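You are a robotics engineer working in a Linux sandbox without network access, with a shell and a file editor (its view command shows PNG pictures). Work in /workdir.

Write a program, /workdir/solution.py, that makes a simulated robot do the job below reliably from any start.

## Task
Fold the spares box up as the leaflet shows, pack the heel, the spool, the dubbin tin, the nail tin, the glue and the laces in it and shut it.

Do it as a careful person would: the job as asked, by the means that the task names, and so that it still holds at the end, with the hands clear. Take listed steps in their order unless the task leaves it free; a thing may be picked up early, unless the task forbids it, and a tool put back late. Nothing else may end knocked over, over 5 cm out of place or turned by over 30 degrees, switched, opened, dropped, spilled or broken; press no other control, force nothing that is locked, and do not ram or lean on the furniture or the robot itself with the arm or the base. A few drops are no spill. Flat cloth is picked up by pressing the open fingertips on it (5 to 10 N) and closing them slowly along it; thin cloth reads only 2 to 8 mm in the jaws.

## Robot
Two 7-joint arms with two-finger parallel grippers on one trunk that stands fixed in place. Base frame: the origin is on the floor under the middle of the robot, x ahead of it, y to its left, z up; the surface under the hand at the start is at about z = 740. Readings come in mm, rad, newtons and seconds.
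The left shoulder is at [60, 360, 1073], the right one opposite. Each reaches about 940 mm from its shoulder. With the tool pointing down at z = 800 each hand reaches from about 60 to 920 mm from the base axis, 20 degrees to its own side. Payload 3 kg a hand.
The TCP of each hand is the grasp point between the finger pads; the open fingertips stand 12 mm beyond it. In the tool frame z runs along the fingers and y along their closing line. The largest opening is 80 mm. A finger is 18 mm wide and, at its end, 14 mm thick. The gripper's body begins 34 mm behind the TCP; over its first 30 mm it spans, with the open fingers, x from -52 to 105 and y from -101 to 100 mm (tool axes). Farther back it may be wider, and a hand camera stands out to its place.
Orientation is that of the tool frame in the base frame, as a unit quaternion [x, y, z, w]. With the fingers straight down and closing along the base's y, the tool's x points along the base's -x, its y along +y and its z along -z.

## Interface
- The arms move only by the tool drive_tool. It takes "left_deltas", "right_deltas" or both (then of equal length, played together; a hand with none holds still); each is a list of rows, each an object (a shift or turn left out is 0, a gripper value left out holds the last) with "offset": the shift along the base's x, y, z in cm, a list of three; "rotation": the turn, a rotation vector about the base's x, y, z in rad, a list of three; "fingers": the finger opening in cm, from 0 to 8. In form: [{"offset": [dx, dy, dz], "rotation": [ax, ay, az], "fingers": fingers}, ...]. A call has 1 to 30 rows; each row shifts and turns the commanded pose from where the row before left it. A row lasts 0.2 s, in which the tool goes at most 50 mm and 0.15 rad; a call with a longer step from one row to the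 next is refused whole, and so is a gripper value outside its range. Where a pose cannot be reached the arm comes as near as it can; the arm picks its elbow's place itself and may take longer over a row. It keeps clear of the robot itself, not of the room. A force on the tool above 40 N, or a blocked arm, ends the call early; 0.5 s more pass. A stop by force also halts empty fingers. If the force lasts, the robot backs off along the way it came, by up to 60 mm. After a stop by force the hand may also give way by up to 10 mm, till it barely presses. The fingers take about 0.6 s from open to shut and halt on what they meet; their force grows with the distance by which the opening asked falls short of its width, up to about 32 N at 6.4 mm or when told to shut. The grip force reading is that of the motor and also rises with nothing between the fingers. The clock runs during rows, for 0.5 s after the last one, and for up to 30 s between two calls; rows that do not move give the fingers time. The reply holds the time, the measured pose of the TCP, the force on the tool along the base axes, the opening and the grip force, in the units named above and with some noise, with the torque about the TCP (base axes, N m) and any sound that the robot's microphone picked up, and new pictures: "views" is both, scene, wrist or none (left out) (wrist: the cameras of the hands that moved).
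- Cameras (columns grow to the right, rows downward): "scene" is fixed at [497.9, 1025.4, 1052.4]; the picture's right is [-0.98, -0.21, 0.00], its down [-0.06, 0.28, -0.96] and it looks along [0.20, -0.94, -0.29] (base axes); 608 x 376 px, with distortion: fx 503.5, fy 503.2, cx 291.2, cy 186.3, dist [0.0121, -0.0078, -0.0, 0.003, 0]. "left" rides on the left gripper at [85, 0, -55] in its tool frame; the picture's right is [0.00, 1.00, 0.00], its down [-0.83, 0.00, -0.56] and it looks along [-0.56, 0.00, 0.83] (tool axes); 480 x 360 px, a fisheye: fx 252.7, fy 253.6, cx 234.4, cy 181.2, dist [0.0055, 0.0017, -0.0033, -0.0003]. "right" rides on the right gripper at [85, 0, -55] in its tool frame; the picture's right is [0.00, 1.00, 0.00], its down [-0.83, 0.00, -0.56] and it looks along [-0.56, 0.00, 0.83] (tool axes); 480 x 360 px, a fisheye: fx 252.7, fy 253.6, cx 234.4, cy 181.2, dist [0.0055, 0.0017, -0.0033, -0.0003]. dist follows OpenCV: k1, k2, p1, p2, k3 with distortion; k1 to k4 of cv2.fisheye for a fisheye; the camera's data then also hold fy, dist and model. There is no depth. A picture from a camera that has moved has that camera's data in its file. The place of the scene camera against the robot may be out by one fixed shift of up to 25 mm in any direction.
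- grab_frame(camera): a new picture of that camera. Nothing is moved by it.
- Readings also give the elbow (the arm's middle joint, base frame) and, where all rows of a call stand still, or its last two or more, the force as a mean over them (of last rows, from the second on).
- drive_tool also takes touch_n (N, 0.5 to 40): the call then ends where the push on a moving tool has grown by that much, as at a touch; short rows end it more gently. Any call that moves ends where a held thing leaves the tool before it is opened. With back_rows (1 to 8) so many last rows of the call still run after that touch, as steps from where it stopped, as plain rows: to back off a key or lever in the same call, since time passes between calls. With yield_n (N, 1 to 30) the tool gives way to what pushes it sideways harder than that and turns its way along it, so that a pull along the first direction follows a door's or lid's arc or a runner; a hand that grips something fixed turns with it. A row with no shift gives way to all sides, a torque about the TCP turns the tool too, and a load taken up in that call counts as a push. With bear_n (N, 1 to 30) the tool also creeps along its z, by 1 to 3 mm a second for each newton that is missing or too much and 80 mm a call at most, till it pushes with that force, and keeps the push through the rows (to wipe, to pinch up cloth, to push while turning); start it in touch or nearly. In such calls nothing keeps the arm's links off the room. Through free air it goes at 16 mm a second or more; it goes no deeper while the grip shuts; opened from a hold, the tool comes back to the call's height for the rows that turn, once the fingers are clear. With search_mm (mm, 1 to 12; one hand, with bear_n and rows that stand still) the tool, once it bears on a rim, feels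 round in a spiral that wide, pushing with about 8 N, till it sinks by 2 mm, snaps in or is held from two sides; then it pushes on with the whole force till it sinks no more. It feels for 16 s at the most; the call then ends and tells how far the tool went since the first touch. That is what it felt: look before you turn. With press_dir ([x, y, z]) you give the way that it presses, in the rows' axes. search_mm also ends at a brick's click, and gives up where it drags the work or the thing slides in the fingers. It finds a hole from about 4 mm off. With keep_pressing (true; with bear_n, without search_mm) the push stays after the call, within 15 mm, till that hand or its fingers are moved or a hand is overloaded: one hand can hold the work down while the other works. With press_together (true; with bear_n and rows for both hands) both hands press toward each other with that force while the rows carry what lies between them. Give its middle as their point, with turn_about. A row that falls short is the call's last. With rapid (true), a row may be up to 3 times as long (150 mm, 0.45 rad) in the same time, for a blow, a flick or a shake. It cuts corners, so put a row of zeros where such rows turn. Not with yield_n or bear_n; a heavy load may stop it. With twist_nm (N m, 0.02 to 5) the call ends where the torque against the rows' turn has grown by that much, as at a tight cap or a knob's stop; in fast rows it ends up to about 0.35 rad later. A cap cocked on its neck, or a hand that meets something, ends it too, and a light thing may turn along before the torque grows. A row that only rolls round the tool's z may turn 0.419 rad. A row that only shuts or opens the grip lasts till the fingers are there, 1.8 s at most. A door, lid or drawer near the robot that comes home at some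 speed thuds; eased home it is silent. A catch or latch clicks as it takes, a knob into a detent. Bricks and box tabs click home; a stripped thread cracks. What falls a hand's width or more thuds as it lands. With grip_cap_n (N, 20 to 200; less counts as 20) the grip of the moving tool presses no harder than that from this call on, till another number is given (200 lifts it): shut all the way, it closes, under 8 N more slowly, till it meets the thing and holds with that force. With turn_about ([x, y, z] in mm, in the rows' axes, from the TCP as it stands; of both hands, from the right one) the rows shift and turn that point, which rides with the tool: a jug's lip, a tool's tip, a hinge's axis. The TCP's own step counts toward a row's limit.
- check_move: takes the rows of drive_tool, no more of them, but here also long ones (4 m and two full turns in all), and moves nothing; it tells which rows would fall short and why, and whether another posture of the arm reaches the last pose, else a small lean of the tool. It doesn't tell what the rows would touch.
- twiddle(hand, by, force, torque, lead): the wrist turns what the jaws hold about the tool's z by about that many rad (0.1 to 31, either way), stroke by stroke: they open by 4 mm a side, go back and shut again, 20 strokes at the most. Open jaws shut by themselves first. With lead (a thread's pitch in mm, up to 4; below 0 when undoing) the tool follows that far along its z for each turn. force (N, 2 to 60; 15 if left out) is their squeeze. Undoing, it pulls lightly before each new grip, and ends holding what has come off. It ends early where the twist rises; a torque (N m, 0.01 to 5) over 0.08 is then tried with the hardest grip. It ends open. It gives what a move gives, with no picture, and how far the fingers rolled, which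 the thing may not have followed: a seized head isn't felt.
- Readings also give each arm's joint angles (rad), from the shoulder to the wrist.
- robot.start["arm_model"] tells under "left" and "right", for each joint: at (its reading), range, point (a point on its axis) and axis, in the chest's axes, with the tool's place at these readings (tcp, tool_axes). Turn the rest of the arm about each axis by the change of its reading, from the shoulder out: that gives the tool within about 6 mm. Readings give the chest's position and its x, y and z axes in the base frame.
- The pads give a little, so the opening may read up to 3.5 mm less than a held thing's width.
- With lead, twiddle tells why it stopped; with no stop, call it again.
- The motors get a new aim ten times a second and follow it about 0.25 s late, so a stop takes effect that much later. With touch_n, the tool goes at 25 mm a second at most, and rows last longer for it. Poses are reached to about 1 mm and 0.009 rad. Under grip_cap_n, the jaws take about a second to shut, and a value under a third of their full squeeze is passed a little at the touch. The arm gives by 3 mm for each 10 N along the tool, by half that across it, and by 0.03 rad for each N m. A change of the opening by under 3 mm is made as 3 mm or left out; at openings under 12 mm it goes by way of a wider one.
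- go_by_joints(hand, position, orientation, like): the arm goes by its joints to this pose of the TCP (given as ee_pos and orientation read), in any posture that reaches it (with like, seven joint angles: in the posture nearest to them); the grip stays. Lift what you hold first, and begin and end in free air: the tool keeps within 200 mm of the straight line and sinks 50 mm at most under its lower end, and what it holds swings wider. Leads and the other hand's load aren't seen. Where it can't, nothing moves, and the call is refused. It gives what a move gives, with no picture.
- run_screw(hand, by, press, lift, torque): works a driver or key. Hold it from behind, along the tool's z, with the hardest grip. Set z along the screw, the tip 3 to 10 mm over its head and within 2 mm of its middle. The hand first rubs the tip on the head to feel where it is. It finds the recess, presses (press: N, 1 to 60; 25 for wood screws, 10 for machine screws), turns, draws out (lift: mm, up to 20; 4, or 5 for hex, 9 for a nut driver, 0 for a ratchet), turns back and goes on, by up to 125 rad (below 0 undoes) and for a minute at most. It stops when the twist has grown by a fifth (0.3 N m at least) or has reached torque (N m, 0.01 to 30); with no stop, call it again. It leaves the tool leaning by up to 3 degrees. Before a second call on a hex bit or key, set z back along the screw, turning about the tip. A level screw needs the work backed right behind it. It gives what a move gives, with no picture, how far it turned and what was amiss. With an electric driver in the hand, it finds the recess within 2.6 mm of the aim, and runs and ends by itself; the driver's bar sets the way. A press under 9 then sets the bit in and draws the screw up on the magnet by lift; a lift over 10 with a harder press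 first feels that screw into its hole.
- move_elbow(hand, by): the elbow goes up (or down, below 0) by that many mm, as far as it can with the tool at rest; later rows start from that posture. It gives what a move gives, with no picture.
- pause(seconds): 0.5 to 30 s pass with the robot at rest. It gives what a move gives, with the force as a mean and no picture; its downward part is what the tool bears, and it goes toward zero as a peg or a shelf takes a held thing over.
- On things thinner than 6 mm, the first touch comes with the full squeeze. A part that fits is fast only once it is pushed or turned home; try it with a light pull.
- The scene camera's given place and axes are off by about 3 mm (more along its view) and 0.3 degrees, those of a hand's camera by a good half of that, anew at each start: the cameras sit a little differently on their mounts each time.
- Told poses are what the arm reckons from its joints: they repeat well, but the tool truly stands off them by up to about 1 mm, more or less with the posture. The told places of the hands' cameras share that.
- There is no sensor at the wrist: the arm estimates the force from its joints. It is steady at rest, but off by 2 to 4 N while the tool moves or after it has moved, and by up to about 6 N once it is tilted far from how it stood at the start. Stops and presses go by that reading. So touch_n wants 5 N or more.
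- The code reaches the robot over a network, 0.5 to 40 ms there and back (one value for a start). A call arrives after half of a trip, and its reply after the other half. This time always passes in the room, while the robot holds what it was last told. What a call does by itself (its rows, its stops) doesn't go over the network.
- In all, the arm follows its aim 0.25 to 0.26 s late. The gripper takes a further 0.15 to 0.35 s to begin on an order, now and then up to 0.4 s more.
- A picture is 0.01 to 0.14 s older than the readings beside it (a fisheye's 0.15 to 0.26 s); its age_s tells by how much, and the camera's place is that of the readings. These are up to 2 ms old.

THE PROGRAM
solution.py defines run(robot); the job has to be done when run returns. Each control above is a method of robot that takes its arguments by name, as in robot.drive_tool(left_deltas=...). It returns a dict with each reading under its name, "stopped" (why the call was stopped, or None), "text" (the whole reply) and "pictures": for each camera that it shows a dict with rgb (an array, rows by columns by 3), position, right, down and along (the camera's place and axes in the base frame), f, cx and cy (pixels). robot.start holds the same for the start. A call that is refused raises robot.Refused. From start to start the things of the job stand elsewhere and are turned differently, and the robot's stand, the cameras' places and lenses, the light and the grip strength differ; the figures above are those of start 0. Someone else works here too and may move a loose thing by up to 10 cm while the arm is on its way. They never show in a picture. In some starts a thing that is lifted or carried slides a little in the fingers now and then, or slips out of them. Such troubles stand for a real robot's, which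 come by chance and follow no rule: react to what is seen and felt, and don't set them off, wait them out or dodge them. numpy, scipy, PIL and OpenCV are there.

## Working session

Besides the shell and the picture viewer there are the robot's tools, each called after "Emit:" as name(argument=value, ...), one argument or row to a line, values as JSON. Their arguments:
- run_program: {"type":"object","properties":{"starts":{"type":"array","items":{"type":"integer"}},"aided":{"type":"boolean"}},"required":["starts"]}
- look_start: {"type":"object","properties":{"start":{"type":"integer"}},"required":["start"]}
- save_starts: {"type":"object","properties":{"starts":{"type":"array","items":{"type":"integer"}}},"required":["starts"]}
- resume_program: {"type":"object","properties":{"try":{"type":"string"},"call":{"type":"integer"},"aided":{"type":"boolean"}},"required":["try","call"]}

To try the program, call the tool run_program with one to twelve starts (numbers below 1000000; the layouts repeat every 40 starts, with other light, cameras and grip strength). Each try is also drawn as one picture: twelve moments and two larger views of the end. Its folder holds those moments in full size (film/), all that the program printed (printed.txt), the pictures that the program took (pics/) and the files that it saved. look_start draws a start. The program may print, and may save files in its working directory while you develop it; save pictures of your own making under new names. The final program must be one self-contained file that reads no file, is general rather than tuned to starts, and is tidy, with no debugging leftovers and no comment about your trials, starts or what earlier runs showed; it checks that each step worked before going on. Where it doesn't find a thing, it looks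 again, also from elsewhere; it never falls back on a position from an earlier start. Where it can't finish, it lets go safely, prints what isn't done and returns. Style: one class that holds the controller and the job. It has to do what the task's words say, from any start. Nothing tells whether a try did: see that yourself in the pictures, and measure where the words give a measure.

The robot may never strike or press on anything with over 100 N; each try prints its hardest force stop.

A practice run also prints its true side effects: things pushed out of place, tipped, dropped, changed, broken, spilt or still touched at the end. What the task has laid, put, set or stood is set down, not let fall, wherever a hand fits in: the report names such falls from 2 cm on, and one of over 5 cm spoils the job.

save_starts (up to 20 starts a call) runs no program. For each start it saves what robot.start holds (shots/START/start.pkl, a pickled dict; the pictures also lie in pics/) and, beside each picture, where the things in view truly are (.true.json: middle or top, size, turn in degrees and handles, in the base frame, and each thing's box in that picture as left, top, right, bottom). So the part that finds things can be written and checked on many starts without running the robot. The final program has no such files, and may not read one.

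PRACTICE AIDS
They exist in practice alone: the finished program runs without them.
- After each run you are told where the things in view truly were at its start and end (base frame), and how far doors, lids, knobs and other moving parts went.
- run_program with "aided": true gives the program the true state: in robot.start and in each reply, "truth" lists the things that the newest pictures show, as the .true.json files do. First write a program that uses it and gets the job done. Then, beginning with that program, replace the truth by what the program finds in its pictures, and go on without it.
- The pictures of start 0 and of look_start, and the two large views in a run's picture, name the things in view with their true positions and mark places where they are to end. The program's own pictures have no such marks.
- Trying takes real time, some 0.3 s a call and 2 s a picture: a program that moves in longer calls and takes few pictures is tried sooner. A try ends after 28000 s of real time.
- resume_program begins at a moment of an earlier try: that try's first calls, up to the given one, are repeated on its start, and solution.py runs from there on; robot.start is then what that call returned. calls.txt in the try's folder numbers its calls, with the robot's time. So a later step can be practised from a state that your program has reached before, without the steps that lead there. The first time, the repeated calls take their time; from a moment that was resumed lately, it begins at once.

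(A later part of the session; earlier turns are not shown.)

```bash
            raise RuntimeError(f'the {name} was not between the fingers')
        self.holding = name
        self.shift(RIGHT, 30 * Z, pace=15)
        return suits

    def carry(self, *poses):
        self.move(RIGHT, *poses, pace=30)
        if self.opening(RIGHT) < 12:
            raise RuntimeError(f'the {self.holding} slipped out')

    def set_down(self, pose):
        """Lowers the held spare till it stands, lets go and lifts the hand."""
        self.carry(shifted(pose, 13 * Z))
        self.shift(RIGHT, -15 * Z, pace=3, touch_n=6)
        self.places[self.holding] = self.to_base(pose)[0] * (1, 1, 0) + TABLE * Z, self.places[self.holding][1]
        self.holding = None
        self.stay(RIGHT, 2, jaws=min(self.opening(RIGHT) + 9, 80))
        self.shift(RIGHT, 100 * Z)

    def work_area(self, goal):
        """The distance of each cell of the map from where the blank and the fingers pass on the way to goal and there."""
        swept = both_halves([(170, 350), (170, -250), (30, -215)])
        worked = both_halves([(235, 350), (235, -110), (175, -255), (35, -255), (35, -305)])
        start = vec(self.shape['x'], self.shape['y'], self.shape['yaw'])
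        stations = [(swept, start + (vec(*goal, 0) - start) * share) for share in np.linspace(0, 1, 9)] + [(worked, (*goal, 0))]
        polygons = [(np.array(outline) @ turn(Z, yaw)[:2, :2].T + (x, y) - MAP[0, 0, :2])[:, ::-1] / CELL for outline, (x, y, yaw) in stations]
        return cv2.distanceTransform((~fill(MAP.shape[:2], polygons)).astype(np.uint8), cv2.DIST_L2, 5) * CELL

    def park(self, name, keep_off):
        """Sets the held spare down on the nearest free patch of table."""
        room = cv2.distanceTransform((~self.clutter).astype(np.uint8), cv2.DIST_L2, 5) * CELL
        for other, (middle, _) in self.places.items():
            if other != name:
                room = np.minimum(room, np.linalg.norm(MAP - middle, axis=2) - 33)
        allowed = ((keep_off > 45) & (np.linalg.norm(MAP - RIGHT_SHOULDER, axis=2) < REACH - 40) & (MAP[..., 0] > self.table_edge + 45)
                   & (MAP[..., 1] > -400) & (MAP[..., 1] < -150))
        cost = np.linalg.norm(MAP - self.places[name][0], axis=2) + 30 * np.maximum(52 - room, 0)
        spot = MAP[allowed][np.argmin(cost[allowed])]
        here, axes = self.pose(RIGHT)
        there = self.to_box((spot, axes))[0] + here[2] * Z
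        self.carry((there, axes))
        self.set_down((there - 30 * Z, axes))

    def persist(self, action, tries=4):
        """Runs an action again, after drawing the hands back, as long as it is cut short."""
        for remaining in reversed(range(tries)):
            try:
                return action()
            except RuntimeError:
                if not remaining:
                    raise
                if self.opening(RIGHT) < 12:
                    self.holding = None
                self.withdraw()

    def clear_work_area(self, goal):
        """Moves the spares that lie on the blank or in its way aside."""
        keep_off = self.work_area(goal)

        def in_the_way(name):
            return sample(keep_off, ((self.places[name][0] - MAP[0, 0])[1::-1] / CELL)[None, None])[0, 0] < 36

        def move_aside(name):
            self.pick(name)
            self.park(name, keep_off)
            self.sight(name)
            if in_the_way(name):
                raise RuntimeError(f'the {name} is still in the way')

        for name in SPARES:
            if name not in self.places:
                self.sight(name)
        for name in sorted(filter(in_the_way, SPARES), key=lambda each: self.places[each][0][1]):
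            self.persist(lambda: move_aside(name))

    def pack(self, name):
        """Carries a spare low over the table, over the wall and down to its place in the box."""
        _, (_, height), slot, yaw = SPARES[name]
        while not self.pick(name):
            self.park(name, self.work_area(self.origin[:2] + (0, 90)))
        start, axes = self.pose(RIGHT)
        goal = vec(*slot, height / 2 + 11.5 + CARD), posture(yaw)
        outside = [point for point in np.linspace(start, vec(*slot, start[2]), 30) if abs(point[0]) > 175 or point[1] < -150]
        gate = outside[-1] if outside else start
        self.carry((gate, goal[1] if outside else axes), (gate + 36 * Z, goal[1] if outside else axes), (vec(*slot, start[2] + 36), goal[1]))
        self.set_down(goal)
        self.sight(name)
        place = self.to_box((self.places[name][0], np.eye(3)))[0]
        if np.linalg.norm(place[:2] - slot) > 12:
            raise RuntimeError(f'the {name} is not in its place')
        self.packed.append(name)

    # Folding

    def step(self, what, action, expected, done):
        """Does a step and looks at the box, up to three times, till done says that the step has worked."""
        for _ in range(3):
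            try:
                action()
            except RuntimeError as trouble:
                print(f'While trying to {what}: {trouble}')
                self.withdraw()
            self.locate(expected)
            if done(self.shape):
                return
        raise RuntimeError(f"couldn't {what}")

    def hold_down(self, hand, spot):
        """Pins the bottom to the table with shut fingertips, the hand leaning to its own side."""
        self.travel({hand: at(vec(*spot, 14), posture(-90 * SIDE[hand], 20, V * SIDE[hand]))}, jaws=0)
        self.shift(hand, -25 * Z, pace=3, touch_n=5)
        self.press(hand, 18)

    def bite(self, poses, outs, newtons):
        """Sets pads on the end faces of flat panels and squeezes. Gives each hand's height error and the squeeze in mm."""
        self.travel({hand: shifted(pose(-4.5), 6 * Z) for hand, pose in poses.items()}, height=130, jaws=50)
        lift = {}
        for hand, pose in poses.items():
            touched = self.move(hand, shifted(pose(-4.5), -2.5 * Z), pace=2, touch_n=5)
            lift[hand] = Z * (max((self.pose(hand)[0] - pose(-4.5)[0])[2], -0.6) + 0.1 if touched else 0.5)
        self.drive({hand: [shifted(pose(-4.5), lift[hand])] for hand, pose in poses.items()}, pace=8, rest=2)
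        idle, squeeze = {hand: self.force(hand) for hand in poses}, 2.0
        for _ in range(5):
            self.drive({hand: [shifted(pose(squeeze), lift[hand])] for hand, pose in poses.items()}, pace=2.5, rest=2)
            missing = newtons - np.mean([(self.force(hand) - idle[hand]) @ outs[hand] for hand in poses])
            if missing < 1.5:
                return lift, squeeze
            squeeze += np.clip(missing / 3.5, 0.5, 2)
        raise RuntimeError('the pads found no edge to bite on')

    def peel_ears(self, su, goal=None):
        """Clamps one side's ears between both hands and lifts their ends by friction; with a goal, takes the blank there."""
        names = {hand: f"{'near' if su < 0 else 'far'} {'back' if side > 0 else 'front'} ear" for hand, side in SIDE.items()}
        begin = {hand: self.shape[name] * (self.shape[name] > 5) for hand, name in names.items()}

        def on_ear(hand, angle, squeeze):
            out = V * SIDE[hand]
            return pad(arc(vec(su * 144, 0, 1.5) + out * 83.3, out, max(angle, begin[hand]), EAR - squeeze), out, 50)

        lift, squeeze = self.bite({hand: lambda squeeze, hand=hand: on_ear(hand, 0, squeeze) for hand in SIDE},
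                                  {hand: V * side for hand, side in SIDE.items()}, 10)

        def ways(angles):
            return {hand: [shifted(on_ear(hand, angle, squeeze), lift[hand]) for angle in angles] for hand in SIDE}

        self.drive(ways([4]), pace=2.5)
        if goal is not None:
            stations = [(self.origin + (vec(*goal, TABLE) - self.origin) * share, turn(Z, self.shape['yaw'] * (1 - share)))
                        for share in np.linspace(0, 1, 9)[1:]]
            self.drive({hand: [self.to_box((origin + axes @ way[0][0], axes @ way[0][1])) for origin, axes in stations]
                        for hand, way in ways([4]).items()}, pace=8, swing=0.03, rest=1)
            self.origin, self.axes = stations[-1]
            self.shape.update(x=goal[0], y=goal[1], yaw=0.0)
        self.drive(ways(np.linspace(9, 39, 7)), pace=3, rest=2)
        self.drive({hand: [shifted(self.pose(hand), V * side * 25)] for hand, side in SIDE.items()}, pace=8)

    def fold_ears(self, hand):
        """Wedges the fingers under the ears on the hand's side and folds them far over, so that they spring back upright."""
        sv, holder = SIDE[hand], LEFT if hand == RIGHT else RIGHT
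        out = V * sv
        self.hold_down(holder, (0, -30 * sv))
        for su, name in ((-1, 'near'), (1, 'far')):
            if self.shape[f"{name} {'back' if sv > 0 else 'front'} ear"] > 75:
                continue

            def ways(angles):
                return [wedge(vec(su * 133, 83.3 * sv, 1.5), out, EAR - np.interp(angle, (14, 45), (1, 0)), -90 * sv, angle, 12,
                              np.interp(angle, (12, 30, 70), (4, 9, 18))) for angle in angles]

            self.travel({hand: shifted(ways([12])[0], out * 8)}, height=110, jaws=0)
            self.move(hand, *ways((12, 20, 30, 40, 50, 60, 70, 78)), pace=6)
            self.move(hand, *ways(np.linspace(89, 165, 8)), pace=10, rest=20 if sv > 0 else 2)
            self.move(hand, *ways(np.linspace(148, 80, 5)), pace=14)
            self.shift(hand, out * 20 + 60 * Z)
        self.travel({hand: at(vec(0, 240 * sv, 150), posture(-45 * sv))})

    def raise_side(self, su):
        """Starts a side by pushing on its ear's edge, then wedges it upright."""
        hand, out = LEFT if su > 0 else RIGHT, U * su
        self.hold_down(*((RIGHT, (-20, 0)) if su > 0 else (LEFT, (25, 35))))

        def on_ear(angle, gap=0):
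            edge = arc(vec(su * 111.5, su * 81, 1.5), out, angle, 50.5 + gap, -np.interp(angle, (0, 60), (25, 35)))
            return at(edge + out * FINGER, posture(0, 12, V * su))

        def under(angle):
            return wedge(vec(su * 111.5, su * 45, 1.5), out, 52.7, 0, angle, np.interp(angle, (40, 90), (18, 10)), np.interp(angle, (18, 60), (8, 12)))

        self.travel({hand: on_ear(0, 10)}, height=120, jaws=0)
        self.move(hand, *map(on_ear, np.linspace(0, 60, 11)), pace=6, rest=2)
        self.move(hand, on_ear(40, 10), on_ear(20, 25), pace=12)
        self.move(hand, shifted(under(18), out * 12 + 25 * Z), shifted(under(18), out * 8))
        self.move(hand, *map(under, (18, 25, 30, 40, 50, 60, 70, 78, 85, 92, 96)), pace=6, rest=10)
        self.shift(hand, out * 50, pace=12)
        self.travel({hand: at(vec(su * 100, su * 240, 150), posture(-45 * su))})

    def raise_front(self):
        """Curls the front's end up by friction, gets the fingers under it and pushes the front wall upright."""
        crease = vec(0, -86.5, 1.5)

        def on_end(angle, squeeze):
            return pad(arc(vec(0, -143.5, 1.5), -V, angle, 53.8 - squeeze), -V, 50)

        self.hold_down(LEFT, (25, 35))
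        if self.shape['front wall'] + self.shape['wall top'] + self.shape['inner wall'] < 15:
            lift, squeeze = self.bite({RIGHT: lambda squeeze: on_end(0, squeeze)}, {RIGHT: -V}, 7)
            self.move(RIGHT, *(shifted(on_end(angle, squeeze), lift[RIGHT]) for angle in np.linspace(5, 58, 12)), pace=3, rest=2)
            self.shift(RIGHT, -40 * V, pace=8)
        self.travel({RIGHT: shifted(wedge(crease, -V, 111, -90, 7, 10, 8.8), -8 * V)}, height=90, jaws=0)
        self.move(RIGHT, *(wedge(crease, -V, radius, -90, angle, lean, 6 + 0.4 * angle) for angle, radius, lean in
                           ((7, 108, 10), (12, 106, 12), (17, 104, 16), (23, 102, 24), (30, 101, 35))), pace=5)
        self.move(RIGHT, *(flank(arc(crease, -V, angle, radius), -V, -90, lean) for angle, radius, lean in
                           ((35, 80, 35), (50, 75, 35), (70, 73, 28), (85, 73, 20), (96, 73, 15))), pace=8, rest=16)
        self.shift(RIGHT, -75 * V + 10 * Z, pace=12)
        self.shift(RIGHT, -30 * V + 60 * Z)

    def close_sides(self):
        """Drags both sides upright by an ear each, and leaves the left hand's body bearing on the back ears."""
        def on_back_ear(angle, up):
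            return at(arc(vec(110.5, 86, 1.5), U, angle, 50.5, -38.5) + up * Z, posture(-90, np.clip(92 - angle, 0, 22), U), vec(0, 72, -34))

        def on_front_ear(angle, up):
            return at(arc(vec(-110.5, -84, 1.5), -U, angle, 50.5, -38.5) + up * Z, posture(90, 20, -U), vec(0, 3, 12))

        self.travel({LEFT: on_back_ear(45, 5)}, height=120, jaws=0)
        self.travel({RIGHT: on_front_ear(45, 5)}, height=120, jaws=0)
        for angles in ((45, 50, 55, 60), (65, 70, 75), (80, 86, 92)):
            self.drive({LEFT: [on_back_ear(angle, np.interp(angle, (45, 50, 80, 92), (2, -2, -3.5, -2.5))) for angle in angles],
                        RIGHT: [on_front_ear(angle, np.interp(angle, (45, 50, 70, 92), (2, -1.5, -2, 1))) for angle in angles]},
                       pace=4, swing=0.04, rest=2)
        self.press(LEFT, 20)
        self.shift(RIGHT, -10 * U + 25 * Z, pace=10)
        self.shift(RIGHT, -20 * U + 60 * Z)

    def roll_front(self):
        """Rolls the inner wall over the front ears, squeezes it to the front wall and presses its tabs home."""
        def inner_finger(v, z, opening, lean):
            return *at(vec(0, v, z), posture(0, lean, -V), TIP + V * opening / 2), opening

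        def outer_finger(opening, lean):
            return *at(vec(0, -88.5, 22), posture(0, lean, -V), TIP - V * opening / 2), opening

        self.close_sides()
        self.travel({RIGHT: inner_finger(-175, 66, 50, 12)[:2]}, jaws=50, grip_cap_n=200)
        self.move(RIGHT, *(inner_finger(*point) for point in
                           ((-135, 72, 50, 12), (-105, 84, 50, 12), (-80, 88, 52, 12), (-54, 80, 56, 10), (-37, 62, 56, 6), (-36, 47, 54, 2))), pace=6)
        self.move(RIGHT, *(inner_finger(*point) for point in ((-44, 34, 45, 0), (-53, 29, 36, -2), (-59, 27, 28.5, -3))), pace=3, rest=2)
        for opening, lean in ((22, -2), (17, 1), (12, 4)):
            self.move(RIGHT, outer_finger(opening, lean), pace=1.5, swing=0.02, rest=1)
        self.stay(RIGHT, 2, jaws=0)
        for lean in (8, -6, 0) * 4:
            self.move(RIGHT, outer_finger(self.opening(RIGHT) - 1, lean)[:2], pace=1.5, swing=0.03, rest=2)
            if self.opening(RIGHT) < 10:
                break
        self.move(RIGHT, outer_finger(9, 0)[:2], swing=0.03, rest=2)
        self.shift(RIGHT, -10 * Z, pace=1.5, touch_n=20)
        self.stay(RIGHT, 3, jaws=40)
        self.shift(RIGHT, 50 * Z)
        self.stay(RIGHT, 3, jaws=0)
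        self.move(RIGHT, at(vec(0, -78, 64), posture(0, 10, -V)))
        self.shift(RIGHT, -14 * Z, pace=2, touch_n=20)
        self.move(RIGHT, at(vec(0, -90, 110), posture(0)), at(vec(0, -200, 150), posture(0)))

    def pinch_front(self, yaw):
        self.travel({RIGHT: (vec(0, -83, 40), posture(yaw))}, jaws=36)
        self.stay(RIGHT, 3, jaws=0, grip_cap_n=200)
        if self.opening(RIGHT) < 5:
            raise RuntimeError('the front wall is not between the fingers')

    def let_front_go(self):
        self.stay(RIGHT, 3, jaws=36)
        self.shift(RIGHT, 90 * Z)

    def loosen_lid(self):
        """Draws the tray to the middle, tips it to get under the lid, and creases the back wall so that the lid floats."""
        def tipped(angle):
            edge, axes = vec(0, -88, 0), turn(U, angle)
            return edge + axes @ (vec(0, -83, 40) - edge), axes @ posture(0)

        def under(share):
            return wedge(arc(arc(BACK_CREASE, V, 37 * share, WALL), V, 64 * share, LID), V, TUCK, -90, 70 * share, 35, 22)

        self.pinch_front(0)
        way = -self.origin[1] * V
        self.shift(RIGHT, way, pace=12, rest=1)
        self.origin = self.origin + self.axes @ way
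        self.shape.update(x=self.origin[0], y=self.origin[1])
        self.move(RIGHT, tipped(7), tipped(14), swing=0.03, rest=2)
        self.travel({LEFT: shifted(under(0.15), 35 * V)}, height=120, jaws=0)
        self.move(LEFT, under(0.15), pace=10)
        self.move(RIGHT, tipped(7), tipped(0), swing=0.03, rest=2)
        self.move(LEFT, *map(under, np.linspace(0.23, 1, 10)), pace=10, rest=17)
        self.move(LEFT, *map(under, np.linspace(0.88, 0.3, 6)), pace=15)
        self.shift(LEFT, 70 * V - 10 * Z, pace=15)
        self.let_front_go()

    def fold_tuck(self, hand, crease, out, yaw, most, spot, holder_axes):
        """Puts the fingers under a wing or the flap of the floating lid, pins the lid and folds that tuck over to most."""
        holder = LEFT if hand == RIGHT else RIGHT

        def ways(angles):
            return [wedge(crease, out, TUCK, yaw, angle, np.interp(angle, (40, 100), (25, 15)), np.interp(angle, (25, 70), (12, 14))) for angle in angles]

        under = flank(crease + out * (TUCK - 7) + 17 * sin(25) * Z, out, yaw, 25)
        self.travel({hand: shifted(under, out * 22 + 3 * Z)}, height=120, jaws=0)
        self.move(hand, under, pace=8)
        self.travel({holder: at(vec(*spot, 45), holder_axes)}, height=110, jaws=0)
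        self.move(holder, at(vec(*spot, 6), holder_axes), pace=5)
        self.press(holder, 18)
        self.move(hand, *ways((30, 35, 40, 50, 60, 70, 78)), pace=5)
        self.move(hand, *ways(np.linspace(78, most, 8)[1:]), pace=9, rest=22)
        self.move(hand, *ways(np.linspace(most, 70, 6)[1:]), pace=14)
        self.shift(hand, out * 15 + 70 * Z)
        self.release(holder)
        self.shift(holder, 70 * Z)

    def raise_back(self):
        """Stands the back wall up, the right hand holding the tray."""
        self.pinch_front(180)
        self.travel({LEFT: shifted(under_lid(11, 0, 35, 20), 45 * V)}, height=230, jaws=0)
        self.move(LEFT, *(under_lid(*point) for point in
                          ((11, 0, 35, 20), (20, 5, 35, 20), (30, 10, 35, 20), (40, 13, 35, 20), (50, 15, 35, 22), (60, 17, 32, 22),
                           (70, 18, 28, 22), (80, 19, 25, 22), (90, 20, 22, 22))), pace=10, rest=15)
        self.move(LEFT, under_lid(70, 12, 28, 22), under_lid(50, 5, 35, 22), pace=15)
        self.shift(LEFT, 50 * V, pace=15)
        self.let_front_go()

    def shut(self):
        """The left hand brings the lid down while the right holds the box, then tucks the springy flap in, which keeps it shut."""
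        self.travel({RIGHT: at(vec(0, -78, 76), posture(90, 53, -V))}, jaws=60)
        self.shift(RIGHT, -20 * Z, pace=3, touch_n=5)
        self.press(RIGHT, 18)
        now = self.shape['back wall'] + self.shape['lid']
        way = [point for point in ((11, 0, 40, 12), (30, 2, 40, 12), (45, 5, 40, 14), (60, 8, 35, 20), (75, 10, 30, 24), (90, 18, 30, 24))]
        way = way[max(sum(point[0] + point[1] < now for point in way) - 1, 0):] + [(90, 30, 30, 24), (90, 42, 30, 24)]
        self.travel({LEFT: shifted(under_lid(*way[0]), 45 * V)}, height=270, jaws=0)
        self.move(LEFT, *(under_lid(*point) for point in way), pace=12)
        self.move(LEFT, *(on_lid(46, 137, yaw, 30) for yaw in (-90, -60, -30, 0)), on_lid(40, 120, 0, 33, 40), on_lid(38, 110, 0, 33, 80),
                  on_lid(35, 60, 0, 33, 80), astride(32, 8), astride(28, 6), astride(28), pace=8, rest=2)
        self.shift(RIGHT, 9 * Z, rest=1)
        self.release(RIGHT, -45 * V)
        start = on_flap(28, 40)
        self.move(RIGHT, (vec(0, -135, start[0][2]), start[1]), start)
        way = ((28, 55), (28, 70), (28, 85), (27, 106), (22, 106), (17, 106), (15, 107, 25), (13, 107, 20), (11, 107, 16))
        self.drive({LEFT: [astride(point[0]) for point in way], RIGHT: [on_flap(*point) for point in way]}, pace=3, rest=2)
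        self.shift(RIGHT, -40 * V + 10 * Z, pace=10)
        self.move(LEFT, *map(astride, (7, 3, -1, -4)), pace=3, rest=10)
        self.shift(LEFT, 8 * V + 5 * Z, pace=3)
        self.shift(LEFT, 10 * V + 20 * Z, pace=4)
        self.shift(LEFT, 100 * V + 140 * Z)

    # The job

    def fold_box(self):
        furthest = self.leaflet[:, 0, 0].min() - 236
        goal = min(np.clip(self.table_edge + 160, 526, 620), furthest), 110.0
        self.clear_work_area(goal)
        self.locate({})
        for su, name, to in ((-1, 'near', goal), (1, 'far', None)):
            ears = [f'{name} front ear', f'{name} back ear']
            self.step(f'lift the {name} ears', lambda: self.peel_ears(su, to), dict.fromkeys(ears, 14),
                      lambda shape: min(shape[ear] for ear in ears) > 9)
        for hand, end in ((RIGHT, 'front'), (LEFT, 'back')):
            ears = [f'near {end} ear', f'far {end} ear']
            self.step(f'fold the {end} ears', lambda: self.fold_ears(hand), dict.fromkeys(ears, 90),
                      lambda shape: min(shape[ear] for ear in ears) > 75)
        for su, name in ((1, 'far side'), (-1, 'near side')):
            self.step(f'raise the {name}', lambda: self.raise_side(su), {name: 53}, lambda shape: shape[name] > 44)
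        self.step('raise the front wall', self.raise_front, {'front wall': 47, 'wall top': 16, 'inner wall': 10},
                  lambda shape: shape['front wall'] > 35)
        self.step('lock the front wall', self.roll_front, {'front wall': 90, 'wall top': 81, 'inner wall': 98, 'near side': 89, 'far side': 89},
                  lambda shape: min(shape[name] for name in ('front wall', 'near side', 'far side')) > 80)
        self.step('loosen the lid', self.loosen_lid, {'back wall': 15, 'lid': 0}, lambda shape: shape['back wall'] + shape['lid'] > 8)
        for name, rests, tuck in (('near wing', 95, (RIGHT, vec(-107, 250, 1.5), -U, 0, 172, (40, 215), posture(0, 20, U))),
                                  ('far wing', 95, (LEFT, vec(107, 245, 1.5), U, 0, 172, (-40, 190), posture(-90, 25, -V))),
                                  ('flap', 60, (LEFT, vec(0, 303, 1.5), V, -90, 105, (0, 200), posture(90, 25, -V)))):
            self.step(f'fold the {name}', lambda: self.fold_tuck(*tuck), {name: rests, 'lid': 0}, lambda shape: shape[name] > rests - 10)
        self.step('raise the back wall', self.raise_back, {'back wall': 43, 'lid': 6}, lambda shape: shape['back wall'] > 28)

    def run(self):
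        stages = [('find the things', self.survey), ('fold the box', self.fold_box)]
        stages += [(f'pack the {name}', lambda name=name: self.persist(lambda: self.pack(name))) for name in SPARES]
        stages += [('look at the box', lambda: self.locate({})),
                   ('shut the box', lambda: self.step('shut the lid', self.shut, {'back wall': 88, 'lid': 93, 'flap': 86},
                                                      lambda shape: shape['back wall'] > 80 and shape['back wall'] + shape['lid'] > 172))]
        for index, (_, stage) in enumerate(stages):
            try:
                stage()
            except (RuntimeError, self.robot.Refused) as trouble:
                print(f"Stopped: {trouble}. Not done: {', '.join(what for what, _ in stages[index:])}.")
                self.withdraw()
                return
        print('The box is folded, packed and shut.')


def run(robot):
    BoxPacker(robot).run()
E
cat > dbg.py <<'E'


# ---- practice only ----
import sys, time, pickle, traceback
np.set_printoptions(precision=1, suppress=True, linewidth=200)
LOG = open('log.txt', 'w')
def print(*a): LOG.write(' '.join(str(x) for x in a) + '\n'); LOG.flush()
NAMES = {n: 'spares box ' + {'flap': 'lid flap'}.get(n, n.replace('near', 'left').replace('far', 'right').replace('wing', 'lid wing')) for n in CREASES}
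def short(n): return ''.join(w[0] for w in n.split()).upper() + ('l' if n == 'flap' else '')
class Spy:
    def __init__(s, robot): s.r = robot; s.start = robot.start; s.Refused = robot.Refused; s.T = {}; s.n = 0; s.note(robot.start); s.last = robot.start
    def note(s, r):
        for t in r.get('truth', []): s.T[t['name']] = dict(t, n=s.n)
        return r
    def grab_frame(s, **k): s.n += 1; return s.note(s.r.grab_frame(**k))
    def drive_tool(s, **k):
        s.n += 1; r = s.last = s.r.drive_tool(**k)
        f = sys._getframe(1)
        while f.f_code.co_name in ('drive', 'move', 'shift', 'stay', 'travel', 'press', 'release', 'carry'): f = f.f_back
        stop = r['stopped'] or ''
        TR.write('%d %.0f %s:%d %s %s %s\n' % (s.n, r['time_s'], f.f_code.co_name, f.f_lineno, ' | '.join('%s %s F%s w%.1f' % (h[0], s.job.to_box((np.array(r[h + '_ee_pos']), np.eye(3)))[0], (s.job.axes.T @ r[h + '_ft_force']).round(), r[h + '_width']) for h in SIDE if h + '_deltas' in k), stop[:90], r.get('heard') or '')); TR.flush()
        if stop and 'as was asked' not in stop: print('  STOP call', s.n, f.f_code.co_name, stop[:120])
        if r.get('heard'): print('  heard', r['heard'], f.f_code.co_name)
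        return r
TR = open('trace.txt', 'w')
class Debug(BoxPacker):
    def develop(s, hand, reply):
        p = BoxPacker.develop(s, hand, reply); p['n'] = s.robot.n; return p
    def save(s):
        pickle.dump({k: v for k, v in s.__dict__.items() if k not in ('robot', 'reading', 'clutter')}, open('state_%03d.pkl' % s.robot.n, 'wb'))
    def adopt(s, shape, misses):
        ok = BoxPacker.adopt(s, shape, misses); T = s.robot.T; b = T.get('spares box')
        txt = ' '.join('%s=%.0f' % (short(n), shape[n]) + ('(%.0f)' % T[NAMES[n]]['now'] if T.get(NAMES[n], {'n': -9})['n'] >= s.robot.n - 1 else '') for n in CREASES if abs(shape[n]) > 4 or abs(T.get(NAMES[n], {}).get('now', 0)) > 4)
        print('%d %.0fs' % (s.robot.n, s.reading['time_s']), 'box' if ok else 'REJECT', '%.0f %.0f %.1f' % (shape['x'], shape['y'], shape['yaw']), 'err %.1f %.1f %.1f' % (shape['x'] - b['centre'][0], shape['y'] - b['centre'][1], shape['yaw'] - b['yaw']) if b else '', 'n%d m%.2f' % (len(misses), np.median(abs(misses))), txt)
        s.save(); return ok
    def map_table(s, *a):
        BoxPacker.map_table(s, *a); l = s.robot.T.get('leaflet')
        print('edge', s.table_edge, 'leaflet', s.leaflet[:, 0, 0].min(), l and (l['centre'][0] - 96, l['yaw']), 'mount', s.mount[LEFT], s.mount[RIGHT])
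        cv2.imwrite('clutter.png', s.clutter.astype(np.uint8) * 255)
    def find(s, name, picture, height=1.5):
        r = BoxPacker.find(s, name, picture, height); s.shares = getattr(s, 'shares', []) + ['%.2f' % r[0]]; return r
    def spot(s, name, pictures):
        s.shares = []; ok = BoxPacker.spot(s, name, pictures); t = s.robot.T.get(name)
        print('  %d spot' % s.robot.n, name, *s.shares, s.places[name][0][:2] if ok else 'NONE', ('err %s %.0f' % (s.places[name][0][:2] - t['centre'][:2], (s.places[name][1] - t['yaw'] + 90) % 180 - 90) if ok else t['centre']) if t else '')
        return ok
    def step(s, what, *a):
        print('STEP', what, s.robot.n); return BoxPacker.step(s, what, *a)
    def withdraw(s):
        print('  withdraw', s.robot.n, repr(sys.exc_info()[1])[:110]); BoxPacker.withdraw(s)
def run(robot):
    spy = Spy(robot); job = spy.job = Debug(spy)
    try: job.run()
    except Exception: print(traceback.format_exc())
    print('END %.0fs cpu %.0fs' % (job.reading['time_s'], time.process_time()))
E
cat > build.sh <<'E'
#!/bin/sh
# build.sh [extra.py ...] : solution.py = parts (+ practice files)
cat head.py motion.py vision.py job.py "$@" > solution.py && python3 -m py_compile solution.py && wc -l solution.py
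E
chmod +x build.sh; ./build.sh dbg.py
cat > t4.py <<'E'
import pickle,time,sys
from lib import truth
exec(open('head.py').read()+open('motion.py').read()+open('vision.py').read()+open('job.py').read())
np.set_printoptions(precision=1,suppress=True,linewidth=200)
class R: pass
out={n:[] for n in SPARES}
for i in range(40):
    r=R(); r.start=st=pickle.load(open(f'shots/{i}/start.pkl','rb')); b=BoxPacker(r); T=truth(i)
    P=[b.develop(h,st) for h in (LEFT,RIGHT)]; b.adopt(*b.refine(P,b.first_guess(P),[],True))
    try: b.map_table(*P)
    except Exception as e: print(i,repr(e)); continue
    t=time.time(); msg=[]
    for n in SPARES:
        s,p,y=min((b.find(n,p) for p in P),key=lambda f:f[0])
        if s<.25: b.places[n]=p,y
        e=np.linalg.norm(p[:2]-T[n]['centre'][:2]) if p is not None else 999; ey=(y-T[n]['yaw']+90)%180-90
        if s>.2 or e>6 or (n in('heel','glue','laces') and abs(ey)>5): msg.append('%s %.2f e%.0f y%.0f %s'%(n,s,e,ey,T[n]['centre'][:2]))
    print(i,b.table_edge,b.leaflet[:,0,0].min(),T.get('leaflet',{'centre':[96]})['centre'][0]-96,msg)
print(time.time()-t)
E
python3 t4.py
```

```text
1124 solution.py
0 444.0 860.0 0 []
1 496.0 960.0 0 []
2 448.0 908.0 0 []
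3 422.0 878.0 0 []
4 490.0 772.0 0 ['heel 0.16 e7 y74 [487.0, -167.0]', 'dubbin tin 1.00 e999 y-87 [447.0, -85.0]', 'nail tin 1.00 e999 y35 [379.0, -232.0]']
5 446.0 898.0 0 ['heel 0.08 e4 y-90 [504.0, -135.0]', 'laces 0.14 e3 y-6 [688.0, -221.0]']
6 446.0 874.0 0 ['laces 0.33 e5 y25 [765.0, 13.0]']
7 446.0 908.0 0 ['laces 0.22 e4 y15 [762.0, -107.0]']
8 400.0 812.0 0 []
9 404.0 820.0 0 ['laces 0.20 e2 y9 [732.0, -71.0]']
10 454.0 916.0 0 ['heel 0.05 e7 y-3 [859.0, -88.0]', 'laces 0.27 e5 y9 [690.0, 10.0]']
11 438.0 816.0 0 []
12 496.0 938.0 0 ['laces 0.16 e6 y-6 [884.0, -215.0]']
13 398.0 858.0 0 []
14 490.0 814.0 0 ['glue 1.00 e999 y-14 [467.0, -200.0]', 'laces 1.00 e999 y33 [411.0, -52.0]']
15 454.0 876.0 0 []
16 428.0 828.0 831.0 ['glue 0.11 e2 y-7 [783.0, -49.0]']
17 494.0 924.0 0 []
18 518.0 872.0 0 ['heel 0.04 e7 y0 [822.0, -247.0]']
19 454.0 782.0 0 ['glue 0.18 e3 y9 [845.0, -114.0]', 'laces 0.20 e4 y7 [526.0, -195.0]', 'nail tin 1.00 e999 y67 [412.0, -131.0]']
20 496.0 902.0 0 []
21 452.0 924.0 0 []
22 462.0 744.0 682.0 ['heel 0.10 e3 y88 [649.0, -127.0]', 'dubbin tin 1.00 e999 y-26 [330.0, -14.0]', 'nail tin 1.00 e999 y28 [371.0, -203.0]']
23 448.0 904.0 0 []
24 496.0 932.0 0 ['glue 0.18 e502 y14 [710.0, -101.0]']
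25 456.0 814.0 808.0 ['spool 0.64 e925 y-70 [450.0, -274.0]']
26 486.0 840.0 0 ['laces 1.00 e999 y-67 [468.0, -58.0]']
27 418.0 764.0 0 ['laces 0.20 e2 y-9 [849.0, -151.0]']
28 394.0 800.0 0 []
29 ValueError('zero-size array to reduction operation maximum which has no identity')
30 534.0 816.0 0 ['glue 1.00 e999 y44 [404.0, -170.0]']
31 478.0 904.0 0 ['laces 0.20 e2 y-6 [629.0, -137.0]']
32 514.0 838.0 0 ['glue 0.13 e7 y-2 [793.0, -74.0]']
33 418.0 742.0 0 ['heel 0.06 e7 y2 [732.0, -119.0]', 'dubbin tin 1.00 e999 y-35 [408.0, -36.0]', 'spool 0.20 e983 y10 [410.0, -225.0]']
34 534.0 816.0 754.0 ['heel 1.00 e999 y28 [468.0, -144.0]', 'glue 1.00 e999 y77 [409.0, -20.0]']
35 496.0 908.0 0 ['glue 0.16 e5 y6 [917.0, -197.0]', 'laces 0.15 e2 y9 [601.0, -206.0]']
36 446.0 860.0 0 ['laces 0.17 e1 y6 [588.0, -102.0]']
37 486.0 856.0 0 []
38 466.0 748.0 0 ['glue 1.00 e999 y31 [400.0, -223.0]']
39 480.0 846.0 0 ['laces 1.00 e999 y-24 [459.0, -163.0]', 'dubbin tin 1.00 e999 y-28 [438.0, 26.0]']
1.0718896389007568
```

```bash
cd /workdir && ls && cat head.py
```

```text
__pycache__
arm.py
build.sh
core.py
dbg.py
e10.py
e11.py
e12.py
e13.py
e8.py
e9.py
head.py
job.py
last.sh
lg.sh
lib.py
mk.sh
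motion.py
old
pics
runs
sheet.py
shots
solution.py
start0
t1.py
t2.py
t3.py
t4.py
topview.py
v
vision.py
"""Folds the spares box up from its flat blank, packs the six spares and shuts the lid.

Lengths are in mm, angles in degrees. Most poses are given in the box's frame: its origin lies on the
table under the middle of the bottom, u runs away from the robot, v toward the lid and z up.
"""
import cv2
import numpy as np
from scipy.spatial.transform import Rotation

LEFT, RIGHT = 'left', 'right'
SIDE = {LEFT: 1, RIGHT: -1}
U, V, Z = np.eye(3)
TABLE = 740.0
CARD = 3.0
TIP = 12 * Z
FINGER = 8.5
RIGHT_SHOULDER = np.array([60.0, -360.0, TABLE])
REACH = 785.0
WRIST = 210.0
HAND_HULL = np.array([(x, y, z) for x in (-20, 20) for y in (-101, -50, 50, 101) for z in (-34, -115)]
                     + [(95, 0, -48), (110, 0, -77), (-52, 0, -45), (90, 0, -140), (-90, 0, -140), (0, 90, -140), (0, -90, -140)])


def vec(*parts):
    return np.array(parts, float)


def sin(angle):
    return np.sin(np.radians(angle))


def cos(angle):
    return np.cos(np.radians(angle))


def turn(axis, angle):
    return Rotation.from_rotvec(axis / np.linalg.norm(axis) * np.radians(angle)).as_matrix()


def both_halves(half):
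    return half + [(-u, v) for u, v in reversed(half)]


def blank_panels():
    """The blank as it lies flat: for each panel its parent, a point of its crease, the way it points, its outline."""
    tabs = [(105.5, -197.3), (78, -197.3), (75, -200.3), (45, -200.3), (42, -197.3)]
    panels = {
        'bottom': (None, (0, 0), None, both_halves([(111.5, 86.5), (111.5, -86.5)])),
        'front wall': ('bottom', (0, -86.5), -V, both_halves([(111, -86.5), (111, -139.5)])),
        'wall top': ('front wall', (0, -139.5), -V, both_halves([(109, -139.5), (109, -146.5)])),
        'inner wall': ('wall top', (0, -146.5), -V, both_halves([(108, -146.5)] + tabs)),
        'back wall': ('bottom', (0, 86.5), V, both_halves([(111, 86.5), (111, 139.5)])),
        'lid': ('back wall', (0, 139.5), V, both_halves([(107, 139.5), (107, 303)])),
        'flap': ('lid', (0, 303), V, both_halves([(101.5, 303), (90.5, 347.6)])),
    }
    wing = [(107, 145), (121, 151), (133, 163), (144, 178), (151.5, 197), (151.5, 279.5), (107, 296)]
    ear = [(114.5, 83.3), (162.2, 83.3), (162.2, 123), (152.5, 143), (114.5, 143)]
    side = [(111.5, -84), (164.2, -84), (164.2, 84), (111.5, 84)]
    for name, su in (('near', -1), ('far', 1)):
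        panels[f'{name} wing'] = ('lid', (su * 107, 0), su * U, [(su * u, v) for u, v in wing])
        panels[f'{name} side'] = ('bottom', (su * 111.5, 0), su * U, [(su * u, v) for u, v in side])
        for end, sv in (('front', -1), ('back', 1)):
            panels[f'{name} {end} ear'] = (f'{name} side', (0, sv * 83.3), sv * V, [(su * u, sv * v) for u, v in ear])
    return panels


def rim(outline, spacing=9.0):
    """Points along an outline, its corners among them, and the outward normal at each (zero at a corner)."""
    corners = np.array(outline, float)
    following = np.roll(corners, -1, axis=0)
    winding = np.sign(np.sum(corners[:, 0] * following[:, 1] - corners[:, 1] * following[:, 0]))
    points, normals = [], []
    for a, b in zip(corners, following):
        length = np.linalg.norm(b - a)
        count = int(np.ceil(length / spacing))
        for i in range(count):
            points.append([*(a + (b - a) * i / count), 0])
            normals.append(np.cross([*(b - a), 0], Z) * winding / length * (i > 0))
    return np.array(points), np.array(normals)


PANELS = blank_panels()
RIMS = {name: rim(panel[3]) for name, panel in PANELS.items()}
RIM_ENDS = np.cumsum([len(points) for points, _ in RIMS.values()])[:-1]


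def folded(shape):
    """The rims of the folded blank in the base frame: the under face, the upper face and the outward normals."""
    placing, under, upper, normals = {}, [], [], []
    for name, (parent, crease, out, _) in PANELS.items():
        if parent is None:
            axes, origin = turn(Z, shape['yaw']), vec(shape['x'], shape['y'], TABLE)
        else:
            axes, origin = placing[parent]
            hinge, bend = vec(*crease, CARD / 2), turn(vec(out[1], -out[0], 0), shape[name])
            axes, origin = axes @ bend, origin + axes @ (hinge - bend @ hinge)
        placing[name] = axes, origin
        under.append(origin + RIMS[name][0] @ axes.T)
        upper.append(under[-1] + CARD * axes[:, 2])
        normals.append(RIMS[name][1] @ axes.T)
    return np.vstack(under), np.vstack(upper), np.vstack(normals)


def project(picture, points, mount):
    """Pixels of base-frame points in a hand camera's fisheye picture; mount is the camera's shift and turn."""
    axes = np.array([picture['right'], picture['down'], picture['along']])
    seen = ((points - picture['position']) @ axes.T - mount[:3]) @ Rotation.from_rotvec(np.radians(mount[3:])).as_matrix()
    radius = np.hypot(seen[..., 0], seen[..., 1]) + 1e-9
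    angle = np.arctan2(radius, seen[..., 2])
    scale = angle * np.polyval([*picture['dist'][::-1], 1], np.minimum(angle ** 2, 2)) / radius
    return seen[..., :2] * scale[..., None] * (picture['f'], picture['fy']) + (picture['cx'], picture['cy'])


def fill(size, polygons):
    mask = np.zeros(size, np.uint8)
    for polygon in polygons:
        cv2.fillPoly(mask, [np.round(polygon * 8).astype(np.int32)], 1, shift=3)
    return mask > 0


def sample(image, pixels):
    pixels = pixels.astype(np.float32)
    return cv2.remap(image.astype(np.float32), pixels[..., 0], pixels[..., 1], cv2.INTER_LINEAR)


def descend(cost, start, steps, halvings):
    """Pattern search over the entries of start that steps names; gives the least cost and where it is."""
    best, least = dict(start), cost(start)
    for level in range(halvings + 1):
        improved = True
        while improved:
            improved = False
            for key, step in steps.items():
                for sign in (1, -1):
                    while True:
                        trial = {**best, key: best[key] + sign * step / 2 ** level}
                        value = cost(trial)
                        if value >= least:
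                            break
                        best, least, improved = trial, value, True
    return least, best


CREASES = [name for name in PANELS if name != 'bottom']
CELL = 2.0
MAP = np.dstack([*np.meshgrid(np.arange(240, 1100, CELL), np.arange(-600, 760, CELL), indexing='ij'), np.full((430, 680), TABLE)])


def round_outline(diameter):
    return [(diameter / 2 * cos(angle), diameter / 2 * sin(angle)) for angle in range(0, 360, 20)]


# For each spare: its outline, the heights between which its colour shows, and its place and the hand's yaw in the box.
CARTON = [(30, 15), (-30, 15), (-30, -15), (30, -15)]
HEEL = [(26.5, 25), (-7, 25), (-17, 21.5), (-24, 14), (-26.5, 5), (-26.5, -5), (-24, -14), (-17, -21.5), (-7, -25), (26.5, -25)]
SPARES = {
    'heel': (HEEL, (0, 16), (0, 42), 90),
    'glue': (CARTON, (0, 18), (-62, 40), 90),
    'laces': (CARTON, (0, 18), (62, 40), 90),
    'dubbin tin': (round_outline(47), (0, 17), (-50, -33), 90),
    'nail tin': (round_outline(47), (0, 17), (50, -33), 90),
    'spool': (round_outline(36), (22, 22), (0, -22), 0),
}


def posture(yaw, lean=0, toward=U):
    """Fingers down. At yaw 0 the jaws close along v and the camera faces the robot; the hand's top leans toward."""
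    return turn(np.cross(Z, toward), lean) @ turn(Z, yaw) @ np.diag([-1.0, 1.0, -1.0])


def at(point, axes, part=TIP):
    """The tool's pose that puts a part of the hand at a point."""
    return point - axes @ part, axes


def arc(crease, out, angle, radius, under=0.0):
    """A point of a panel that pointed along out and is folded up by angle, so far under its middle plane."""
    return crease + (out * cos(angle) + Z * sin(angle)) * radius + (out * sin(angle) - Z * cos(angle)) * under


def pad(point, out, opening):
    """The pose with the outer pad's lower edge at a point, tilted just enough for that edge to bite."""
    return at(point, posture(0, 4.2, out), TIP + posture(0).T @ out * opening / 2)


def flank(point, out, yaw, lean):
    """The pose with the inner flank of the shut fingertips at a point, the hand leaning out."""
    return at(point, posture(yaw, lean, out), TIP - posture(yaw).T @ out * FINGER)


def wedge(crease, out, length, yaw, angle, lean, reach):
    """The pose in which the fingers' flank carries a panel at an angle, their tips reaching so far past its edge."""
    if angle + lean >= 90:
        return flank(arc(crease, out, angle, length - reach, CARD / 2), out, yaw, lean)
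    return flank(arc(crease, out, angle, length, CARD / 2) - (out * sin(lean) + Z * cos(lean)) * reach, out, yaw, lean)


def shifted(pose, shift):
    return pose[0] + shift, pose[1]


EAR, WALL, LID, TUCK = 59.7, 53.0, 163.5, 44.5
BACK_CREASE = vec(0, 86.5, 1.5)
LID_CREASE = BACK_CREASE + WALL * Z


def under_lid(back, lid, lean, reach):
    """The left hand's pose that carries the lid's end while the back wall and the lid are folded by these angles."""
    return wedge(arc(BACK_CREASE, V, back, WALL), V, LID, -90, back + lid, lean, reach)


def on_lid(gape, radius, yaw, lean, opening=0):
    """The left hand's pose and opening with a fingertip on the lid, which gapes by that angle."""
    axes = posture(yaw, lean, V)
    across = (-opening / 2 - 11, -opening / 2) if yaw == 0 else (-11, 11)
    corners = [axes @ vec(x, y, TIP[2]) for x in (-FINGER, FINGER) for y in across]
    lowest = min(corners, key=lambda corner: corner @ (V * sin(gape) + Z * cos(gape)))
    return (arc(LID_CREASE, V, 180 - gape, radius, CARD / 2) - lowest) * (0, 1, 1), axes, opening


def astride(gape, play=1.0):
    """As on_lid, with the other finger behind the back wall, so that the box can't be pushed away."""
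    poses = [on_lid(gape, 60, 0, np.interp(gape, (0, 28), (28, 42)), opening) for opening in np.arange(30, 80.1, 0.5)]
    return min(poses, key=lambda pose: abs((pose[0] + pose[1] @ (TIP + V * pose[2] / 2))[1] - 88 - play))


def on_flap(gape, angle, radius=30):
    """The right hand's pose with its fingertips on the flap's outside."""
    return flank(arc(arc(LID_CREASE, V, 180 - gape, LID), V, 180 - gape + angle, radius, CARD / 2), -V, 90, 25)
```

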